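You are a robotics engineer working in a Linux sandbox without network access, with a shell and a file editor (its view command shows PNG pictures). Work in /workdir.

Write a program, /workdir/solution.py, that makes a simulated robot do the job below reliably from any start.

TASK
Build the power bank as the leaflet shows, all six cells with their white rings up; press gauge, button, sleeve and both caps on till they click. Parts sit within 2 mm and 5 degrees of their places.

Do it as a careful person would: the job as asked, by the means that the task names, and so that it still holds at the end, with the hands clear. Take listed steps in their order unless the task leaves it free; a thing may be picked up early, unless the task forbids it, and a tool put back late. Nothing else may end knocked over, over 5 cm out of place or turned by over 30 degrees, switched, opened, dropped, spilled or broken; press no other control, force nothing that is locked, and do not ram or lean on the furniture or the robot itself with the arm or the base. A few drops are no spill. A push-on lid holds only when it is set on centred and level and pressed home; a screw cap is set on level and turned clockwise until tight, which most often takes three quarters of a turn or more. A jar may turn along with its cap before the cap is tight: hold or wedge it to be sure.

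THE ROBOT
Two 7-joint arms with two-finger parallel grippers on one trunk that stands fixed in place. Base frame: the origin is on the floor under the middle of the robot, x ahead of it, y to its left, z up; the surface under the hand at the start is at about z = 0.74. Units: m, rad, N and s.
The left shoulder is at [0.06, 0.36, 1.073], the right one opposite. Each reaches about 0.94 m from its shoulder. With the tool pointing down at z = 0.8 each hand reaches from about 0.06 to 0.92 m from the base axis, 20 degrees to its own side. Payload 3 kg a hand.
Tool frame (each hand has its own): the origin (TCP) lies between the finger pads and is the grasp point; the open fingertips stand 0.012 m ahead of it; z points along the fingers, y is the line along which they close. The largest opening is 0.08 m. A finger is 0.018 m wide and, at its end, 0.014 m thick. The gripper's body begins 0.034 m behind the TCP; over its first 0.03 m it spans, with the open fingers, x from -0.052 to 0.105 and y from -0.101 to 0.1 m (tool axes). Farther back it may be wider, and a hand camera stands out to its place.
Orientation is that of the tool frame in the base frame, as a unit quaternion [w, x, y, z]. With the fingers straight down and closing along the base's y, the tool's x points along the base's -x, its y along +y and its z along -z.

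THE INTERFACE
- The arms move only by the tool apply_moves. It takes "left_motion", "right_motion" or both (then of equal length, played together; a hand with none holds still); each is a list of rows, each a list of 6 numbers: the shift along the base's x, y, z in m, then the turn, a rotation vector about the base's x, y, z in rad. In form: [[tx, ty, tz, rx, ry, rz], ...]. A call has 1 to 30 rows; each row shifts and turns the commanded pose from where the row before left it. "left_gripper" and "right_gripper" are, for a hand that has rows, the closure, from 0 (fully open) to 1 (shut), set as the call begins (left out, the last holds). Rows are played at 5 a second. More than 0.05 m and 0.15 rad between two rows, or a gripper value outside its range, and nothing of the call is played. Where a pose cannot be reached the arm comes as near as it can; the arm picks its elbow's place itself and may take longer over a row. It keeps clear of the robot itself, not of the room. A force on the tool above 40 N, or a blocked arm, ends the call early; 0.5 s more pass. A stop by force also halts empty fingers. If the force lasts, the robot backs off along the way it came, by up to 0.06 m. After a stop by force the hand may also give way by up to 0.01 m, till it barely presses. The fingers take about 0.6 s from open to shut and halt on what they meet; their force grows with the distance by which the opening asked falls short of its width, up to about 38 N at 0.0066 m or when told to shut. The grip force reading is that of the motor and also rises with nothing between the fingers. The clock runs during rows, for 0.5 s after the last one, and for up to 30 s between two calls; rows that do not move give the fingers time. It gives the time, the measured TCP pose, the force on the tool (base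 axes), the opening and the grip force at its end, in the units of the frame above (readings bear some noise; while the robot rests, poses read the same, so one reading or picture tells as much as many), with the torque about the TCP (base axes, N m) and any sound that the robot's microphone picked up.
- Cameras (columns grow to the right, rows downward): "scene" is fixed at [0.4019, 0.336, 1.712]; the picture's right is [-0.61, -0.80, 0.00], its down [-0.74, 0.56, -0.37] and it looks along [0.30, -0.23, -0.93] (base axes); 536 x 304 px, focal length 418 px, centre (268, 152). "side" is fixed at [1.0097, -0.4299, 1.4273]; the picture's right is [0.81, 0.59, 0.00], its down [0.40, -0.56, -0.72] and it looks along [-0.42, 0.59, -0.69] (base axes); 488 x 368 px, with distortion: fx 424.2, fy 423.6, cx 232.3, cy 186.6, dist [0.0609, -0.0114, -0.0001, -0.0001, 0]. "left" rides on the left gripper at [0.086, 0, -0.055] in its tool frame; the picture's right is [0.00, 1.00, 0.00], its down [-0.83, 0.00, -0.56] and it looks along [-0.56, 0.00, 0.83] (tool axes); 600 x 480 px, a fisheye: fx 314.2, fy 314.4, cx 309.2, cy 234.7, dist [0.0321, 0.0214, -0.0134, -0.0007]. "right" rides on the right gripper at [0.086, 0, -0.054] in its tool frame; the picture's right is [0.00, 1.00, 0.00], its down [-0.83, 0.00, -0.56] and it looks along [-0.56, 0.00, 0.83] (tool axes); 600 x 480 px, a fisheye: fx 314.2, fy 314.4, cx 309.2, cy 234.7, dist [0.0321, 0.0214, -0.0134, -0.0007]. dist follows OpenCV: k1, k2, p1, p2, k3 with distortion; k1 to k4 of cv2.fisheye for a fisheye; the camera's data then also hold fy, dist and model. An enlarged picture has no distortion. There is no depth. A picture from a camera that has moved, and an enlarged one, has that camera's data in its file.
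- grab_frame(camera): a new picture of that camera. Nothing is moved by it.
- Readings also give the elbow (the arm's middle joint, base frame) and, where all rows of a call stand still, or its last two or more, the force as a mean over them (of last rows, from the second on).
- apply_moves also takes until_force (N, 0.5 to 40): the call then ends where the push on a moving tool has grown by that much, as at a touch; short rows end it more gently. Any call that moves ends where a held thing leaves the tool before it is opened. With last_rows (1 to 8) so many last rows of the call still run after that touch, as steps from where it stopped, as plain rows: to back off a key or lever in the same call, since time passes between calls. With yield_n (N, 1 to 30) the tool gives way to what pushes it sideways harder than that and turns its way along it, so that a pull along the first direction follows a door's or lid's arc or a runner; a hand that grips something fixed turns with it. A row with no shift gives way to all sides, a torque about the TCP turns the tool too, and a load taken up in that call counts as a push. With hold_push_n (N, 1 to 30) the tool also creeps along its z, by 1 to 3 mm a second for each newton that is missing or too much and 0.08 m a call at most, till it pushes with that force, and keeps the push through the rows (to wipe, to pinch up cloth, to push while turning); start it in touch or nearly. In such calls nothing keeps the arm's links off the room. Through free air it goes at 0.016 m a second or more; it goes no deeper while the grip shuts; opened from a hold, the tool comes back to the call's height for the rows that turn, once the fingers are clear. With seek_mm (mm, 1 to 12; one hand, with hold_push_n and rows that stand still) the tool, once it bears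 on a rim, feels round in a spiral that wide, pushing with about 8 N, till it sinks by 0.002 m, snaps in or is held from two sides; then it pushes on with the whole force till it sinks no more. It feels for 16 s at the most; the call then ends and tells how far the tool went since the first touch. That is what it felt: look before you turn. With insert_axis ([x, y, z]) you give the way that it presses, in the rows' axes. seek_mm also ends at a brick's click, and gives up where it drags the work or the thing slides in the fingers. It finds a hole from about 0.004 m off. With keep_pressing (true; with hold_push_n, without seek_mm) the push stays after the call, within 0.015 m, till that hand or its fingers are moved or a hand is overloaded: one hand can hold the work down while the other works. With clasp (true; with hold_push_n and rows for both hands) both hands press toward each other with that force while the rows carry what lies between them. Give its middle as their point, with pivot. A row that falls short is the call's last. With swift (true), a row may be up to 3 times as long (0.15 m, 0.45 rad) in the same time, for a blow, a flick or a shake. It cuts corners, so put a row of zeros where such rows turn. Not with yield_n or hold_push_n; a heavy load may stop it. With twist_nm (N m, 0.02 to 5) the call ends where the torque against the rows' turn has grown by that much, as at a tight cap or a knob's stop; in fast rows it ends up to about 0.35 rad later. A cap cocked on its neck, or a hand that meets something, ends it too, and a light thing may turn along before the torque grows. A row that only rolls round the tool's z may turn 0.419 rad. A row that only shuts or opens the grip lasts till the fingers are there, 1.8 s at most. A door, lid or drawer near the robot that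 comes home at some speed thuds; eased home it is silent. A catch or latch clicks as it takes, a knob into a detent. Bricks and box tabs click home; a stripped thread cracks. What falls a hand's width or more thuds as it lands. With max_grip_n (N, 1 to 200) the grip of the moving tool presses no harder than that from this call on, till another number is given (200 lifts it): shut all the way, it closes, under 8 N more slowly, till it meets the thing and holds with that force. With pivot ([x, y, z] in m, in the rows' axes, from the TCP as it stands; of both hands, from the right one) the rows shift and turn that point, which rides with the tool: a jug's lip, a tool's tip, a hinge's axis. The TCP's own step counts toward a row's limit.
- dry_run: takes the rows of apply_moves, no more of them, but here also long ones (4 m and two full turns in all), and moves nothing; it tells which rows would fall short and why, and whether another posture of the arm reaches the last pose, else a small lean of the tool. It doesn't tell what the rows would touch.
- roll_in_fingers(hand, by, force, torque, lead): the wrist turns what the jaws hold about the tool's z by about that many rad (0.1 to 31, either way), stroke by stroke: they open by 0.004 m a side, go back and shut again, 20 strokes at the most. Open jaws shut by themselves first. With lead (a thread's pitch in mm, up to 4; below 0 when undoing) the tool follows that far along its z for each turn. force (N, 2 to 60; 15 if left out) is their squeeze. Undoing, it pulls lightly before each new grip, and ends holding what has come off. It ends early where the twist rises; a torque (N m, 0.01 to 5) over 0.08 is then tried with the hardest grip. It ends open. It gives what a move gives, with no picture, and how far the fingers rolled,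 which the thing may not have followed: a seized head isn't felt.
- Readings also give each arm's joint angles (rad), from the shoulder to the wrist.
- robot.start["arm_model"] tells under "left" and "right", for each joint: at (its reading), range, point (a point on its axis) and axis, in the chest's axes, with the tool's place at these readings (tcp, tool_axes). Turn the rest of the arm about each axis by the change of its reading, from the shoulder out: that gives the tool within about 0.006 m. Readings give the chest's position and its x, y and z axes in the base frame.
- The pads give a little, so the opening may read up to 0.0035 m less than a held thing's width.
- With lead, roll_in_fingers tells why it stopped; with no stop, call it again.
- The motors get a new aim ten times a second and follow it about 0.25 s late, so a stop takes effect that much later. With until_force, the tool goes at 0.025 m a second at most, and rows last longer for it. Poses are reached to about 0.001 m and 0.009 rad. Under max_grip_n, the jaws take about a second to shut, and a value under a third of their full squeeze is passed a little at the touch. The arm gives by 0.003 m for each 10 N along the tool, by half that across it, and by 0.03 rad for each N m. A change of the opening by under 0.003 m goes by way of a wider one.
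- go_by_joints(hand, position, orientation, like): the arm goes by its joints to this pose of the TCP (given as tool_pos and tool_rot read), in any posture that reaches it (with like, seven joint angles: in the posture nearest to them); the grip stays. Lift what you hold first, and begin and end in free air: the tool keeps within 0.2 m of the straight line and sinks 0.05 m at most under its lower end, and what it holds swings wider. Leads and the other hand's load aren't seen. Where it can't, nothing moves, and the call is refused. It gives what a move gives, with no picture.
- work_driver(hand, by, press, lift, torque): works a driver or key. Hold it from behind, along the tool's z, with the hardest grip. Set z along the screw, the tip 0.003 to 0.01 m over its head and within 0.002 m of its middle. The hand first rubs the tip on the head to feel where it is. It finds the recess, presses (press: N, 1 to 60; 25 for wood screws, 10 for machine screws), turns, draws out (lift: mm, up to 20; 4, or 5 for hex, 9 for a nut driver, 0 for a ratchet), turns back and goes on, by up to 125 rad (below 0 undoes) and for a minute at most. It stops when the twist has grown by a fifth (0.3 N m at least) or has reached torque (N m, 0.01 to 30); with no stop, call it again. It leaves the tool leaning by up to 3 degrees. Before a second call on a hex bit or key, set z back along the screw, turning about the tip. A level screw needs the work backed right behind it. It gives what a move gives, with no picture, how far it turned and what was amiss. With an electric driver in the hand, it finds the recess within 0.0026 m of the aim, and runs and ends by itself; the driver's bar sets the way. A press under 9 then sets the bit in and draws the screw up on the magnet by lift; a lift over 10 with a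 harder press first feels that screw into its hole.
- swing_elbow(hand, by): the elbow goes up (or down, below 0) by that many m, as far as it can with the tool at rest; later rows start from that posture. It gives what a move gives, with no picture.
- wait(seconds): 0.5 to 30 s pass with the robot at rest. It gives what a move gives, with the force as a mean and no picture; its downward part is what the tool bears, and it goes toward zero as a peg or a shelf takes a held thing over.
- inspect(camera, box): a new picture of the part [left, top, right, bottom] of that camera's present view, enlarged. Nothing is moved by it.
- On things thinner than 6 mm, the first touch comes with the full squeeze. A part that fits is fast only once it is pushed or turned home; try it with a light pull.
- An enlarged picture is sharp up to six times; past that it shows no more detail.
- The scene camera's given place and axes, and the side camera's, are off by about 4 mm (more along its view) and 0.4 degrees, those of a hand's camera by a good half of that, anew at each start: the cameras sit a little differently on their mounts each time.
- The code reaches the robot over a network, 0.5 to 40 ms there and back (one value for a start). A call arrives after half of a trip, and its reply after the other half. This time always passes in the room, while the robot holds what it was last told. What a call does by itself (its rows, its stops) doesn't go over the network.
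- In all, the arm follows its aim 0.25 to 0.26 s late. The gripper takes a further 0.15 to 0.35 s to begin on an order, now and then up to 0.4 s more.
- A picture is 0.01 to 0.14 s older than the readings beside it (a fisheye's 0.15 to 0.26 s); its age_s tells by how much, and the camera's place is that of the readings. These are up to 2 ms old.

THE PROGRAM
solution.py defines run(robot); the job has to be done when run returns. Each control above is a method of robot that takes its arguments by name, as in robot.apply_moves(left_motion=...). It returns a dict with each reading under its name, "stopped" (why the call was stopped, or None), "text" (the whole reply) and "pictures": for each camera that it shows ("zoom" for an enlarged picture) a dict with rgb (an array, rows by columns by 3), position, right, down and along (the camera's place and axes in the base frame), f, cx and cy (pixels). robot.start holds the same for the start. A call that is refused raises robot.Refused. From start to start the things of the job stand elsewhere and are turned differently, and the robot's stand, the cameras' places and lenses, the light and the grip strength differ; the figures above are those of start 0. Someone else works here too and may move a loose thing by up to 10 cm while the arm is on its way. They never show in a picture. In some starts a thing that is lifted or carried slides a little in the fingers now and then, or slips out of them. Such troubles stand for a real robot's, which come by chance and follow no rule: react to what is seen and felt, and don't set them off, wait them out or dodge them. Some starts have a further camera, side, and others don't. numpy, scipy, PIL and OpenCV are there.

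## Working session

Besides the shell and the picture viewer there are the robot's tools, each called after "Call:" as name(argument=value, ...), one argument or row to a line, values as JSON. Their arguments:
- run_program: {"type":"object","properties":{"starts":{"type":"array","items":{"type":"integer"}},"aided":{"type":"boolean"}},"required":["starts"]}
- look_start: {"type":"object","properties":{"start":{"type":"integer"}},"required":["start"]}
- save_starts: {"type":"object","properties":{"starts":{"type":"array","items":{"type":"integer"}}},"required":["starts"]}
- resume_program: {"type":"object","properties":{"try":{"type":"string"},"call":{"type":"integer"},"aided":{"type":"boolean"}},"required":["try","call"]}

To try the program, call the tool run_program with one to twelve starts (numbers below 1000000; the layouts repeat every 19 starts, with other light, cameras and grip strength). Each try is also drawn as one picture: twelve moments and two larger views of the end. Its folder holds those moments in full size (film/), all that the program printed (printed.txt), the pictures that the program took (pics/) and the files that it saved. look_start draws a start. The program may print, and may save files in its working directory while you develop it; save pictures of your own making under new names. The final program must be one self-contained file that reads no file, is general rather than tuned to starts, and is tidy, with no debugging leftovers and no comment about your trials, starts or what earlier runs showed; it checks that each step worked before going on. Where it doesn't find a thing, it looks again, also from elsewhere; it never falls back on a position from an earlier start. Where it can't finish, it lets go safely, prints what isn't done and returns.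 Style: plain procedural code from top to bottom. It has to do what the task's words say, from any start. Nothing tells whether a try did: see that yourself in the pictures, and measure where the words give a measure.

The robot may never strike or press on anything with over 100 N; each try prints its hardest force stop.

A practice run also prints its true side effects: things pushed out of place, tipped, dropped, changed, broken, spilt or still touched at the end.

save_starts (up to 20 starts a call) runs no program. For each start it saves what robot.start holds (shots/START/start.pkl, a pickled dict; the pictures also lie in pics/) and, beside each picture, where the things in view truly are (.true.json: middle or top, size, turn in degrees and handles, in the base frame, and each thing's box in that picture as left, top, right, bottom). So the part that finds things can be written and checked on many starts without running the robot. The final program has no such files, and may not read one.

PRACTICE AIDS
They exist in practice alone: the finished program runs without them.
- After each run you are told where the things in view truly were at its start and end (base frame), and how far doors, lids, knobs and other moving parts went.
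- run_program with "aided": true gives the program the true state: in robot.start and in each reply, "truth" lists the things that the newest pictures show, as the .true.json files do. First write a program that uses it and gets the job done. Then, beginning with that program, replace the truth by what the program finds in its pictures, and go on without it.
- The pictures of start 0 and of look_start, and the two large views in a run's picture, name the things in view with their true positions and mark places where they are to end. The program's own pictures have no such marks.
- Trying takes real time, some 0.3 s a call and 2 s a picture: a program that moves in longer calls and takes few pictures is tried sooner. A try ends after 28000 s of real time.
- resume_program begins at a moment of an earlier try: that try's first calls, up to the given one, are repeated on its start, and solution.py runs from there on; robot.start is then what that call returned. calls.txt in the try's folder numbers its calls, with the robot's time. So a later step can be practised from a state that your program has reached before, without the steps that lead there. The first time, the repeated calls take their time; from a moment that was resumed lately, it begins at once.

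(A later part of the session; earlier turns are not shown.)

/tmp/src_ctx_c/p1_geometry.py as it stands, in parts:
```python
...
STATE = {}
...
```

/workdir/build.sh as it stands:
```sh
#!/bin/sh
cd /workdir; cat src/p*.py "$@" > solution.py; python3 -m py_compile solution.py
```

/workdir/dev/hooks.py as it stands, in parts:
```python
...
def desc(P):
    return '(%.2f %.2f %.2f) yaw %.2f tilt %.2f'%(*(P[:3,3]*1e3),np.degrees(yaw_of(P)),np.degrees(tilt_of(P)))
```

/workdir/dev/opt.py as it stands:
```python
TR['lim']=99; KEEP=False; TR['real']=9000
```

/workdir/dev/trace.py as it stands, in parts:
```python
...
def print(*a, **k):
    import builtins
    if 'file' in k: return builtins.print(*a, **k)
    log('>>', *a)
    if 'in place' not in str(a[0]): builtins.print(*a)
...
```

```bash
cd /workdir && cat dev/mock.py; cat src/p6*
```

```text
exec(open('/workdir/dev/lib.py').read())
class Mock:
    class Refused(Exception): pass
    def __init__(s):
        s.T={h:HOME[h].copy() for h in HANDS}; s.gap={h:.08 for h in HANDS}; s.t=0; s.n=0; s.start=s.rep(); s.width=None
    def rep(s,stopped=None,text=''):
        r=dict(stopped=stopped,text=text,pictures={},time=s.t)
        for h in HANDS:
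            x,y,z,w=Rotation.from_matrix(s.T[h][:3,:3]).as_quat()
            r.update({h+'_tool_pos':s.T[h][:3,3].tolist(),h+'_tool_rot':[w,x,y,z],h+'_contact_force':[0,0,0],h+'_finger_gap':s.gap[h],h+'_finger_force':0,h+'_joint angles':[0]*7})
        return r
    def apply_moves(s,**k):
        s.n+=1
        for h in HANDS:
            if h+'_motion' in k:
                rows=np.array(k[h+'_motion']); assert len(rows)<=30 and norm(rows[:,:3]).max()<=.05 and norm(rows[:,3:]).max()<=.15,(rows)
                s.t+=.5+.2*len(rows)
                for r in rows: s.T[h]=pose(s.T[h][:3,3]+r[:3],turn(r[3:])@s.T[h][:3,:3])
                if h+'_gripper' in k:
                    s.gap[h]=.08*(1-k[h+'_gripper'])
                    if s.width: s.gap[h]=max(s.gap[h],s.width); s.width=None
        return s.rep()
    def dry_run(s,**k):
        rows=np.array(list(k.values())[0]); assert norm(rows[:,:3]).sum()<4 and norm(rows[:,3:]).sum()<12.5
        return dict(text='every row is in reach')
take0=take
def take(plan):
    R.width=None; g=send
    def send2(hand,rows,opening=None,**o):
        if opening==0: R.width=plan['grip']['width']
        return g(hand,rows,opening,**o)
    globals()['send']=send2
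    try: take0(plan)
    finally: globals()['send']=g
def shoot(hand,points): return dict(hand=hand,tool=tool(hand),gap=R.gap[hand])
def refine(group,*a,**k): group[0]['marks']=100; return .9
def tell_sides(*a): pass
def choose_pose(*a): pass
bd0=bear_down
def bear_down(hand,limit,floor=0.):
    bd0(hand,limit,max(floor,tool(hand)[2,3]-.002))
    if steps_left(STEPS)[0]['clicks']: STATE['snaps']=sum(bool(e['step'].get('clicks')) for e in STATE['stack'])+1
def survey():
    if STATE['things']: STATE['unsure']=False; return
    d=pickle.load(open('/tmp/found%d.pkl'%N,'rb')); STATE.update(things=[new_thing(f[0],f[1]) for f in d['F']],unsure=False)
for N in map(int,sys.argv[1:]):
    R=Mock(); m=pickle.load(open('/workdir/runs/018_start19/survey.pkl','rb'))['mount']
    STATE.clear(); STATE.update(robot=R, reply=R.start, aim={h:HOME[h].copy() for h in HANDS}, lens={}, mount=m, given_mount=m, white={}, snaps=0, pops=0, popped=False, surveys=0, things=[], stack=[], held=None, hand="left", unsure=True, mistakes=[], failures=[], strays=set())
    STEPS=leaflet_steps(); t=time.process_time(); build(STEPS); clear_hands(); print(N,'left',len(steps_left(STEPS)),R.n,R.t,time.process_time()-t)
# ---------------------------------------------------------------- planning how to take a thing and where to put it

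def sides(width, length, height):
    return [(0, y, height, 90, width) for y in (0, -18, 18)] + [(0, 0, height, 0, length)]


# Where each part can be pinched: the point, the yaw of the fingers (0: closing along its y), and its width there.
PINCHES = {
    "foot": sides(48, 69, 7), "green": sides(44, 65, 1), "grey": sides(44, 65, 6), "red": sides(44, 65, 5),
    "yellow": sides(43, 64, 1), "top cap": sides(52.2, 73.2, 5), "sleeve": sides(52.3, 73.3, 72) + [(0, 0, 40, 90, 52.3)],
    "cell": [(0, 0, height, 0, 18.3) for height in (10, 32, 55)],
    "blue": [(0, 23, 8, 90, 15.4), (0, 23, 8, 0, 8), (0, 0, 1, 90, 43)],
    "gauge": [(0, 0, 5, 90, 26), (0, 0, 5, 0, 12)],
    "button": [(0, 0, 5, 0, 10)],
    "dust cap": [(0, 0, 13, 90, 12), (0, 0, 13, 0, 4), (0, 0, 8, 90, 19), (0, 0, 8, 0, 12)],
}
# The tilts (degrees) at which a part can be let go: from those up to 45 it falls upright, at the others it lies.
RELEASES = {"cell": (0, 90), "sleeve": (0, 15, 90), "gauge": (0, 15, 30, 90, 118), "button": (0, 15, 28, 90, 118),
            "dust cap": (0, 7, 62, 90, 117)}
HALF_TURN = pose(rotation=yawed(np.pi))
PAD_POINTS = grid(np.arange(-8.25, 9, 1.5), [0], np.arange(-3.75, 12, 1.5)) * MM
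TIGHT, ROOMY, PASSING = 3 * MM, 6 * MM, 13 * MM


def is_round(thing):
    return KINDS[thing["name"]][1] == 0


def loose_things():
    return [thing for thing in without(STATE["things"], *STATE["stack"]) if thing["name"] not in SQUARELY]


def upright_grip(x, y, tips, yaw, width, cost=0.0):
    """A grip from above: the tool's pose in the part's frame, with the fingertips at that height."""
    frame = pose(np.array([x, y, tips + 12]) * MM, yawed(np.radians(yaw)) @ DOWN)
    return {"tool": frame, "centre": frame[:3, 3], "width": width * MM, "cost": cost}


@lru_cache(maxsize=None)
def pinches_of(name):
    """All grips at a part's pinches, leaning or not, that get enough of it between the pads, grouped by their direction."""
    shape, groups = SHAPES[name], []
    points = some(shape["cloud"], 400)
    offsets = grid(np.arange(-8, 9, 2), [0], np.arange(-14, -3, 0.75)) * MM
    for *centre, yaw, width in PINCHES[name]:
        for lean in np.arange(48) * np.pi / 24:
            rotation = yawed(np.radians(yaw)) @ turn([0, lean, 0]) @ DOWN
            places = np.array(centre) * MM + offsets @ rotation.T
            pads = places[:, None] + (PAD_POINTS + [0, (width / 2 - 0.6) * MM, 0]) @ rotation.T
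            area = 2.25 * np.sum(stuff(shape, pads) > 0, 1)
            local, boxes = (points - places[:, None]) @ rotation, gripper_boxes((width + 2) * MM)
            fine, fine_deeper = [(area > 8) & (box_distance(boxes, local - [0, 0, deeper]).min(1) > 0.4 * MM)
                                 for deeper in (0, 0.9 * MM)]
            costs = 1.4 - np.sqrt(np.minimum(area / 150, 1)) + 20 * np.abs(offsets[:, 0]) + 0.4 * ~fine_deeper \
                + (width > 62) + norm(np.array(centre[:2])) / 60
            groups.append((np.array(centre) * MM, width * MM, rotation, places[fine], offsets[fine, 0], costs[fine]))
    return groups


def leaning_grips(thing, upward):
    """Grips that keep the fingers off the table, both as the thing lies and with that direction of it up.

    For each direction these are the best grip, the best that clears a tray's edge, and those set off to either side.
    """
    ups, grips = np.array([thing["pose"][2, :3], upward]), []
    floors = (thing["shape"]["cloud"] @ ups.T).min(0)
    for centre, width, rotation, places, offsets, costs in pinches_of(thing["name"]):
        if (ups @ rotation[:, 2]).max() < -0.17 and len(places):
            tips = grid([-9, 9], np.array([-1, 1]) * (width / MM / 2 + 17), [12]) * MM @ rotation.T
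            clearance = ((places[:, None] + tips) @ ups.T - floors).min(1)
            costs = costs - np.minimum(clearance.min(1) / (6 * MM), 0.4)
            choices = [(clearance.min(1) > 0.45 * MM) & (clearance[:, 0] > rise) & side
                       for rise in (0, 5.6 * MM) for side in (True, offsets < -3 * MM, offsets > 3 * MM)]
            grips += [{"tool": pose(places[best], rotation), "centre": centre, "width": width, "cost": costs[best]}
                      for best in {np.argmin(costs + 9 * ~choice) for choice in choices if choice.any()}]
    return grips


def opening_for(width, margin):
    return min(0.08, width + 2 * margin)


@lru_cache(maxsize=200)
def gripper_points(width, margin):
    """Points on the gripper, open for that width, and on the way that its fingers close; each with the room it needs."""
    boxes, points = gripper_boxes(opening_for(width, margin)), []
    boxes[:3, 0, 1] = width / 2
    for number, (low, high) in enumerate(boxes):
        box = grid(*[np.linspace(a, b, int((b - a) / (5 * MM if number < 2 else 14 * MM)) + 2) for a, b in zip(low, high)])
        box = box[((box == low) | (box == high)).any(1)]
        room = np.full((len(box), 1), 0.35 * MM if number == 0 else 1.2 * margin)
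        points += [np.c_[box, room], np.c_[box * [1, -1, 1], room]]
    return np.vstack(points)


def headroom(heights, frames, points):
    """For each tool pose, how far the points stay over the heights, beyond the room that they need."""
    if len(frames) > 400:
        return np.r_[headroom(heights, frames[:400], points), headroom(heights, frames[400:], points)]
    placed = frames[:, :3].astype(np.float32) @ np.r_[points[:, :3].T, np.ones((1, len(points)))].astype(np.float32)
    return (placed[:, 2] - points[:, 3] - heights_at(heights, placed.swapaxes(1, 2))).min(1)


def wrist_room(hand, frames, maps):
    points = wrist_points(hand, frames)
    return (points[..., 2] - WRIST_RADIUS - heights_at(maps["wrist"], points)).min(1)


def tray_corners():
    return np.vstack([corners(thing) for thing in STATE["things"] if "tray" in thing["name"]])


def obstacles(things):
    """Maps of the heights over which the fingers, with either margin, and the wrist have to stay."""
    heights = ground(things)
    maps = {margin: widened(heights, spread) for margin, spread in ((TIGHT, TIGHT / 2), (ROOMY, ROOMY), (PASSING, PASSING))}
    heights[:ground_cells(tray_corners() - 0.07)[:, 0].min()] = 0
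    return maps | dict(wrist=cv2.dilate(heights, np.ones((round(2 * WRIST_RADIUS / GROUND_PITCH) + 1,) * 2)))


def pose_costs(hand, frames, width, maps):
    """How awkward each tool pose is, infinite where it is out of reach or the gripper would hit something.

    Also gives the margin by which the fingers may open there.
    """
    costs = np.maximum(strain(hand, frames), strain(hand, frames + pose([0, 0, 0.07]) - np.eye(4)))
    fine, margins = np.isfinite(costs) & (wrist_room(hand, frames, maps) > 0), np.zeros(len(frames))
    sight = np.c_[np.linspace([25, 0, -3], [86, 0, -70], 8) * MM, np.zeros(8)]
    for margin, extra in ((TIGHT, sight[:0]), (ROOMY, sight)):
        for points in (gripper_points(width, margin)[::23], np.vstack([gripper_points(width, margin), extra])):
            fine[fine] = headroom(maps[margin], frames[fine], points) > 0
        margins[fine] = margin
    outward = unit((frames[:, :3, 3] - SHOULDER[hand]) * [1, 1, 0])
    costs += 3 * (1 + frames[:, 2, 2]) + (margins < ROOMY) + 0.1 * np.sum(frames[:, :3, 0] * outward, 1)
    for failed_hand, failed, weight in STATE["failures"]:
        alike = (norm(frames[:, :3, 3] - failed[:3, 3]) < 0.02) & (np.sum(frames[:, :3, :3] * failed[:3, :3], (1, 2)) > 2.8)
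        costs += weight * alike * (hand == failed_hand)
    return np.where(margins > 0, costs, np.inf), margins


def picks(thing, grips, maps, twists=(0,)):
    """The ways to take a thing with one of the grips, the best first.

    The fingers may come down turned against a standing thing: by one of the twists, or by any angle if it is round.
    """
    standing, found = abs(thing["pose"][2, 2]) > 0.95, []
    angles = np.array([0] if not standing else np.arange(24) * np.pi / 12 if is_round(thing) else twists)
    askew, turns = (angles != 0) & (not is_round(thing)), np.array([pose(rotation=yawed(angle)) for angle in angles])
    for width in {grip["width"] for grip in grips}:
        group = [dict(grip, tool=grip["tool"] @ flip) for grip in grips if grip["width"] == width for flip in (np.eye(4), HALF_TURN)]
        axes = [pose(grip["centre"] * (not is_round(thing))) for grip in group]
        spins = np.array([axis @ turns @ inverse(axis) for axis in axes])
        frames = thing["pose"] @ spins @ np.array([grip["tool"] for grip in group])[:, None]
        for hand in HANDS:
            costs, margins = [each.reshape(len(group), -1) for each in pose_costs(hand, frames.reshape(-1, 4, 4), width, maps)]
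            costs[:, askew] += np.where((margins[:, askew] == ROOMY) & (width < 0.06), 1.5, np.inf)
            found += [{"thing": thing, "hand": hand, "grip": grip, "spin": spins[row, best], "margin": margins[row, best],
                       "cost": costs[row, best] + grip["cost"] + 0.2 * (hand != STATE["hand"])}
                      for row, (grip, best) in enumerate(zip(group, costs.argmin(1))) if np.isfinite(costs[row, best])]
    return sorted(found, key=lambda pick: pick["cost"])


def transfers(ways, goals, goal_costs, maps):
    """The ways to take a thing, each completed by those of the goals that it can be brought to, the best first."""
    plans = []
    for pick in ways:
        if len(plans) < 150 and len(goals):
            costs, margins = pose_costs(pick["hand"], goals @ pick["grip"]["tool"], pick["grip"]["width"], maps)
            costs += goal_costs + pick["cost"]
            plans += [dict(pick, goal=goals[best], put_margin=margins[best], cost=costs[best])
                      for best in np.argsort(costs)[:10] if np.isfinite(costs[best])]
    return sorted(plans, key=lambda plan: plan["cost"])


def member(name):
    return next(thing for thing in STATE["stack"] if thing["name"] == name)


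def insertions(step, thing, things, base=None):
    """The ways to take a thing from where it lies straight to its seat."""
    if tilt_of(thing["pose"]) > 0.35 or "seats" not in step:
        return []
    base, others = base or member(step["base"]), without(things, thing)
    goals = base["pose"] @ step["seats"]
    if thing["name"] == "top cap":
        goals = goals[goals[:, :3, 1] @ member("blue")["pose"][:3, 1] > 0]
    plans = transfers(picks(thing, step["grips"], obstacles(others)), goals, 0, obstacles(without(others, *STATE["stack"])))
    return [dict(plan, seat=inverse(base["pose"]) @ plan["goal"]) for plan in plans]


def distances_from(mask):
    return cv2.distanceTransform((~mask).astype(np.uint8), cv2.DIST_L2, 5) * GROUND_PITCH


def free_places(thing, upward, things, keep_from):
    """Poses, with that direction of the thing up, on free and flat places that both arms reach well; and their costs."""
    heights, lying = ground(without(things, thing)), resting(thing["name"], turn(swing(upward, UP)), 0)
    outline, highs = np.vstack([cloud(lying)[::3], corners(lying)]) * [1, 1, 0], widened(heights, 4.5 * MM)
    hull = cv2.convexHull(ground_cells(tray_corners())[:, ::-1].astype(np.int32))
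    area = cv2.fillConvexPoly(np.zeros(GROUND_SIZE, np.uint8), hull, 1)
    free = distances_from((widened(heights, GROUND_PITCH) > heights + MM) | (heights > TABLE_Z + 6 * MM) | (area == 0))
    places = (grid(*map(np.arange, GROUND_SIZE)).reshape(*GROUND_SIZE, 2) + 0.5) * GROUND_PITCH + GROUND_LOW
    reach = np.maximum(*[norm(places - SHOULDER[hand][:2]) for hand in HANDS])
    costs = 12 * np.maximum(reach - 0.72, 0) + 15 * np.maximum(norm(outline).max() + 0.03 - free, 0) \
        + 10 * np.maximum(0.125 - distances_from(heights > TABLE_Z + 0.035), 0)
    for point, distance in keep_from + [(place, 0.05) for name, place in STATE["mistakes"] if name == "place"]:
        costs += 60 * np.maximum(distance - norm(places - point[:2]), 0)
    costs[free < np.ptp(outline[:, :2], axis=0).min() / 2] = np.inf
    goals, goal_costs = [], []
    for number in range(24):
        cell = np.unravel_index(costs.argmin(), GROUND_SIZE)
        for yaw in (np.arange(12) + number % 2 / 2) * np.pi / 6 if np.isfinite(costs[cell]) and len(goals) < 100 else []:
            frame = pose([*places[cell], heights[cell]], yawed(yaw))
            if heights_at(highs, out_of(frame, outline)).max() < heights_at(heights, out_of(frame, outline)).min() + MM:
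                goals.append(frame @ lying["pose"])
                goal_costs.append(costs[cell])
        costs[norm(places - places[cell]) < 0.03 + len(goals) * 0.4 * MM] = np.inf
    return np.array(goals), np.array(goal_costs)


def releases(thing):
    return RELEASES.get(thing["name"], (0, 15, 30, 45))[:None if tilt_of(thing["pose"]) > 0.15 else 1]


def stagings(thing, things, tilt, keep_from):
    """The ways to set a thing down on a free place with that tilt (degrees), the best first."""
    up, plans, maps = thing["pose"][2, :3], [], obstacles(without(things, thing))
    for way in [unit(up * [1, 1, 0])] if up[2] > -0.94 or not tilt else np.vstack([np.eye(3)[:2], -np.eye(3)[:2]]):
        upward = np.sin(np.radians(tilt)) * way + np.cos(np.radians(tilt)) * UP
        ways = picks(thing, leaning_grips(thing, upward), maps, (0, -0.3, 0.3))
        plans += transfers(ways, *free_places(thing, upward, things, keep_from), maps) if ways else []
    return sorted(plans, key=lambda plan: plan["cost"])


def settled(thing, frame):
    """The thing as it comes to rest when it is let go in that pose."""
    thing = dict(thing, pose=frame)
    if tilt_of(frame) > 0.8:
        return thing
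    return dict(thing, pose=pose([*middle(thing)[:2], cloud(thing)[:, 2].min()], yawed(yaw_of(frame))))


def distinct(plans, weight):
    """The first of these plans for each goal; a turn counts with that weight against a shift."""
    kept = []
    for plan in plans:
        if all(norm(((plan["goal"] - each["goal"]) * [weight, weight, weight, 1]).ravel()) > 0.03 for each in kept):
            kept.append(plan)
    return kept


def step_nearer(step, thing, things, tilts):
    """A transfer to a free place after which the thing can go to its seat, or at least lies nearer to upright."""
    others, now = without(things, thing), np.degrees(tilt_of(thing["pose"]))
    keep_from = room_for_later_parts(things) if "next" in step else []
    for tilt in tilts:
        plans = distinct(stagings(thing, things, tilt, keep_from), 0.1)[:12]
        for plan in plans:
            later = settled(thing, plan["goal"])
            if tilt > 45:
                leads_on = tilt < now - 20 or step_nearer(step, later, others, [each for each in tilts if each < tilt - 20])
            elif "next" in step:
                leads_on = plan["cost"] < plans[0]["cost"] + 1.5 and any(
                    insertions(step["next"], each, others, later) for each in others if each["name"] == step["next"]["name"])
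            else:
                leads_on = insertions(step, later, others)
            if leads_on:
                return plan
        if plans and tilt <= 45 and "next" in step:
            return plans[0]
    return None


def points_over(upper, lower):
    points = cloud(upper)
    over = (stuff(lower["shape"], into(lower["pose"], points[:, None] - np.arange(1, 60)[:, None] * 0.8 * MM * UP)) > 0).any(1)
    return np.sum(over & (points[:, 2] > heights_at(ground([lower]), points) - MM))


def is_covered(thing, things):
    """Whether another loose thing lies on or over this one."""
    return any(points_over(each, thing) > max(12, points_over(thing, each))
               for each in without(things, thing, *STATE["stack"]) if each["name"] not in SQUARELY
               and norm(middle(each) - middle(thing)) < each["shape"]["radius"] + thing["shape"]["radius"])


def room_for_later_parts(things):
    """Places, each with a distance, from which the power bank has to keep for the hand to get at the later parts."""
    places = [(middle(thing), 0.09) for thing in things if thing["name"] not in (*SQUARELY, "foot", "green", "grey", "cell")]
    return places + [(out_of(thing["pose"], np.array([0, y, 0])), distance) for thing in things if thing["name"] == "yellow"
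                     for y, distance in ((-0.075, 0.095), (-0.04, 0.1), (0, 0.115), (0.04, 0.1), (0.075, 0.095))]


def plan_among(step, targets, things):
    """The best next transfer of one of the targets, if these were all the things: to its seat, or else nearer to that."""
    targets = [thing for thing in targets if not is_covered(thing, things)]
    seatings = [plan for thing in targets for plan in insertions(step, thing, things)[:1]]
    for thing in sorted(targets, key=lambda each: -tilt_of(each["pose"])):
        tilts = releases(thing) if not seatings else [0] if tilt_of(thing["pose"]) > 0.35 else []
        plan = step_nearer(step, thing, things, tilts)
        if plan:
            return plan
    return min(seatings, key=lambda plan: plan["cost"] - 0.5 * ("views" in plan["thing"]), default=None)


def clearing(step, targets):
    """A transfer of a thing that is in the way of the targets or of their seat, to where it no longer is; or None."""
    things, places = STATE["things"], np.array([middle(thing) for thing in targets + STATE["stack"][:1]])
    in_the_way = sorted(without(loose_things(), targets[0]),
                        key=lambda thing: norm(places - middle(thing)).min() - 2 * cloud(thing)[:, 2].max())[:6]
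    if not plan_among(step, targets, without(things, *in_the_way)):
        return None
    for thing in in_the_way[::-1]:
        if len(in_the_way) > 1 and plan_among(step, targets, without(things, *without(in_the_way, thing))):
            in_the_way = without(in_the_way, thing)
    for thing in [each for each in in_the_way if not is_covered(each, things)]:
        keep_from = [(place, 0.11 + thing["shape"]["radius"]) for place in places]
        for tilt in releases(thing):
            for plan in distinct(stagings(thing, things, tilt, keep_from), 0.01)[:4]:
                if plan_among(step, targets, without(things, *in_the_way) + [settled(thing, plan["goal"])]):
                    return plan
    return None


def next_transfer(step, targets):
    """The next transfer for a step: of one of the targets, or else of a thing that is in the way; or None."""
    for thing in loose_things():
        if is_round(thing) and abs(thing["pose"][2, 2]) <= 0.95:
            thing["pose"] = thing["pose"] @ pose(rotation=yawed(np.arctan2(thing["pose"][2, 1], thing["pose"][2, 0])))
        if thing["name"] == "sleeve" and thing["pose"][2, 2] < -0.5:
            thing["pose"] = turned_over(thing, (180, 0, 0))
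    return plan_among(step, targets, STATE["things"]) or clearing(step, targets)
```

```bash
cd /workdir && cat > dev/n2.py <<'E'
src=open('/workdir/dev/mock.py').read()
src=src.replace("for N in map(int,sys.argv[1:]):","""nt0=next_transfer
def next_transfer(step,targets):
    r=nt0(step,targets)
    print('PLAN',step['name'],r and (r['thing']['name'],r['hand'],'seat' in r,round(r['cost'],1),desc(r['goal'])))
    if r is None:
        pickle.dump(([(t['name'],t['pose']) for t in STATE['things']],[(t['name'],t['pose']) for t in STATE['stack']]),open('/tmp/noplan.pkl','wb')); 
        for t in STATE['things']: print('  ',t['name'],desc(t['pose']))
        raise SystemExit
    return r
for N in map(int,sys.argv[1:]):""")
exec(src)
E
python3 dev/n2.py 5 2>&1 | tail -32; grep -E "PLAN|EXAMINE (blue|yellow)" runs/031_start81/log.txt | grep -E "yellow|blue|foot" | cut -c1-220
```

```text
The cell is in place.
PLAN cell ('cell', 'left', True, np.float64(-0.1), '(605.81 177.84 746.50) yaw 105.00 tilt 0.00')
PLAN cell ('cell', 'left', True, np.float64(-0.1), '(605.81 177.84 746.50) yaw 105.00 tilt 0.00')
The cell is in place.
PLAN cell ('cell', 'left', True, np.float64(0.5), '(642.19 156.84 746.50) yaw 15.00 tilt 0.00')
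PLAN cell ('cell', 'left', True, np.float64(0.5), '(642.19 156.84 746.50) yaw 15.00 tilt 0.00')
The cell is in place.
PLAN red ('red', 'left', False, np.float64(2.0), '(620.25 -92.25 745.02) yaw -60.00 tilt 0.00')
PLAN red ('red', 'left', True, np.float64(0.6), '(618.75 158.25 803.50) yaw -120.00 tilt 0.00')
The red is in place.
PLAN yellow ('blue', 'left', False, np.float64(1.0), '(620.25 -104.25 745.02) yaw -30.00 tilt 0.00')
PLAN yellow None
   cell tray (708.53 329.32 740.00) yaw 0.21 tilt 0.01
   board tray (709.76 -30.13 740.00) yaw 0.10 tilt 0.01
   leaflet (954.86 151.97 868.58) yaw -89.87 tilt 58.99
   sleeve (787.27 -172.62 743.78) yaw 85.64 tilt 5.94
   cell (642.19 156.84 746.50) yaw 15.00 tilt 0.00
   cell (631.69 138.66 746.50) yaw -30.00 tilt 0.00
   cell (605.81 177.84 746.50) yaw 105.00 tilt 0.00
   cell (595.31 159.66 746.50) yaw 150.00 tilt 0.00
   cell (613.50 149.16 746.50) yaw -120.00 tilt 0.00
   cell (624.00 167.34 746.50) yaw 60.00 tilt 0.00
   red (618.75 158.25 803.50) yaw -120.00 tilt 0.00
   blue (582.04 68.28 745.01) yaw -130.82 tilt 0.00
   yellow (634.99 44.49 754.00) yaw 89.93 tilt 0.00
   green (618.75 158.25 743.00) yaw -120.00 tilt 0.00
   button (595.78 -198.41 739.80) yaw 18.60 tilt 0.00
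   grey (618.75 158.25 744.90) yaw 60.00 tilt 0.00
   foot (618.75 158.25 740.00) yaw -120.00 tilt 0.00
   top cap (764.94 -34.55 744.71) yaw -122.94 tilt 0.57
   gauge (690.56 102.93 739.72) yaw 167.86 tilt 14.49
   dust cap (634.37 -216.03 740.00) yaw 53.95 tilt 0.00
  46   46.2 PLAN foot : cell left stage cost 0.0 from (605.51 163.80 740.00) yaw 1.44 tilt 0.01 to (621.75 -92.25 745.00) yaw -30.00 tilt 0.00 w 18 m 0.006 tool (605.51 163.81 800.00) yaw -13.56 tilt 0.01 21.7s
  50   79.9 PLAN foot : cell left stage cost 0.0 from (606.03 164.54 740.00) yaw 1.84 tilt 0.02 to (621.75 -92.25 745.00) yaw -30.00 tilt 0.00 w 18 m 0.006 tool (606.02 164.53 786.00) yaw -13.16 tilt 0.02 14.1s
  72  121.5 PLAN foot : foot left stage cost 4.0 from (684.80 165.16 740.00) yaw 105.56 tilt 0.00 to (618.75 158.25 740.00) yaw -30.00 tilt 0.00 w 69 m 0.003 tool (682.27 174.23 758.97) yaw 105.56 tilt 15.00 2.2s
  77  130.6 PLAN foot : foot left stage cost 4.0 from (684.69 164.43 740.00) yaw 105.22 tilt 0.01 to (618.75 158.25 740.00) yaw -30.00 tilt 0.00 w 69 m 0.003 tool (682.22 173.52 758.97) yaw 105.22 tilt 14.99 2.2s
 470  658.0 PLAN yellow : blue left stage cost 1.0 from (584.14 68.17 749.14) yaw -131.14 tilt 14.42 to (623.25 -104.25 745.00) yaw -30.00 tilt 0.00 w 8 m 0.006 tool (596.57 52.88 770.28) yaw -131.14 tilt 14.42 5.2s
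 475  670.7 EXAMINE blue (585.08 68.41 749.65) yaw -130.65 tilt 14.83 err [ 1.5  0.4 -0.2] yaw -0.7 T15   0.3s
 475  670.7 PLAN yellow : blue right stage cost 1.1 from (585.08 68.41 749.65) yaw -130.65 tilt 14.83 to (623.25 -104.25 745.00) yaw -150.00 tilt 0.00 w 8 m 0.006 tool (597.46 53.53 771.11) yaw 49.35 tilt 14.83 1.9s
 480  683.7 EXAMINE blue (584.48 68.55 749.80) yaw -130.85 tilt 14.93 err [ 0.8  0.5 -0.1] yaw -0.9 T15   0.3s
 480  683.7 PLAN yellow : blue right stage cost 0.9 from (584.48 68.55 749.80) yaw -130.85 tilt 14.93 to (623.25 -104.25 745.00) yaw -150.00 tilt 0.00 w 8 m 0.006 tool (596.78 53.47 771.16) yaw 49.15 tilt 14.93 1.9s
 502  712.6 PLAN yellow : yellow right seat cost 1.6 from (635.76 44.25 753.98) yaw 89.92 tilt 0.00 to (618.34 157.87 813.41) yaw -30.99 tilt 0.19 w 64 m 0.006 tool (635.76 44.25 766.38) yaw 89.92 tilt 0.00 0.1s
 507  717.9 EXAMINE yellow (635.14 45.13 754.00) yaw 89.53 tilt 0.00 err [-0.9  0.1 -0.4] yaw -0.5 T0 flat  0.2s
 507  717.9 PLAN yellow : yellow right seat cost 1.6 from (635.14 45.13 754.00) yaw 89.53 tilt 0.00 to (618.34 157.87 813.41) yaw -30.99 tilt 0.19 w 64 m 0.006 tool (635.14 45.12 766.40) yaw 89.53 tilt 0.00 0.1s
 533  752.9 PLAN blue : blue right seat cost -0.1 from (623.81 -103.72 745.00) yaw -150.00 tilt 0.00 to (619.42 156.82 814.51) yaw 148.89 tilt 0.21 w 15 m 0.006 tool (635.31 -123.64 762.50) yaw 120.00 tilt 0.00 0.2s
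 537  760.6 EXAMINE blue (621.35 -103.61 744.39) yaw -150.59 tilt 0.26 err [-1.6  0.4 -0.3] yaw -0.6 T0 flat  0.2s
 537  760.6 PLAN blue : blue right seat cost -0.1 from (621.35 -103.61 744.39) yaw -150.59 tilt 0.26 to (619.42 156.82 814.51) yaw 148.89 tilt 0.21 w 15 m 0.006 tool (632.68 -123.71 761.79) yaw 119.41 tilt 0.26 0.1s
```

```bash
cd /workdir && ./build.sh dev/hooks.py dev/trace.py dev/opt.py
```

```text
(no output)
```

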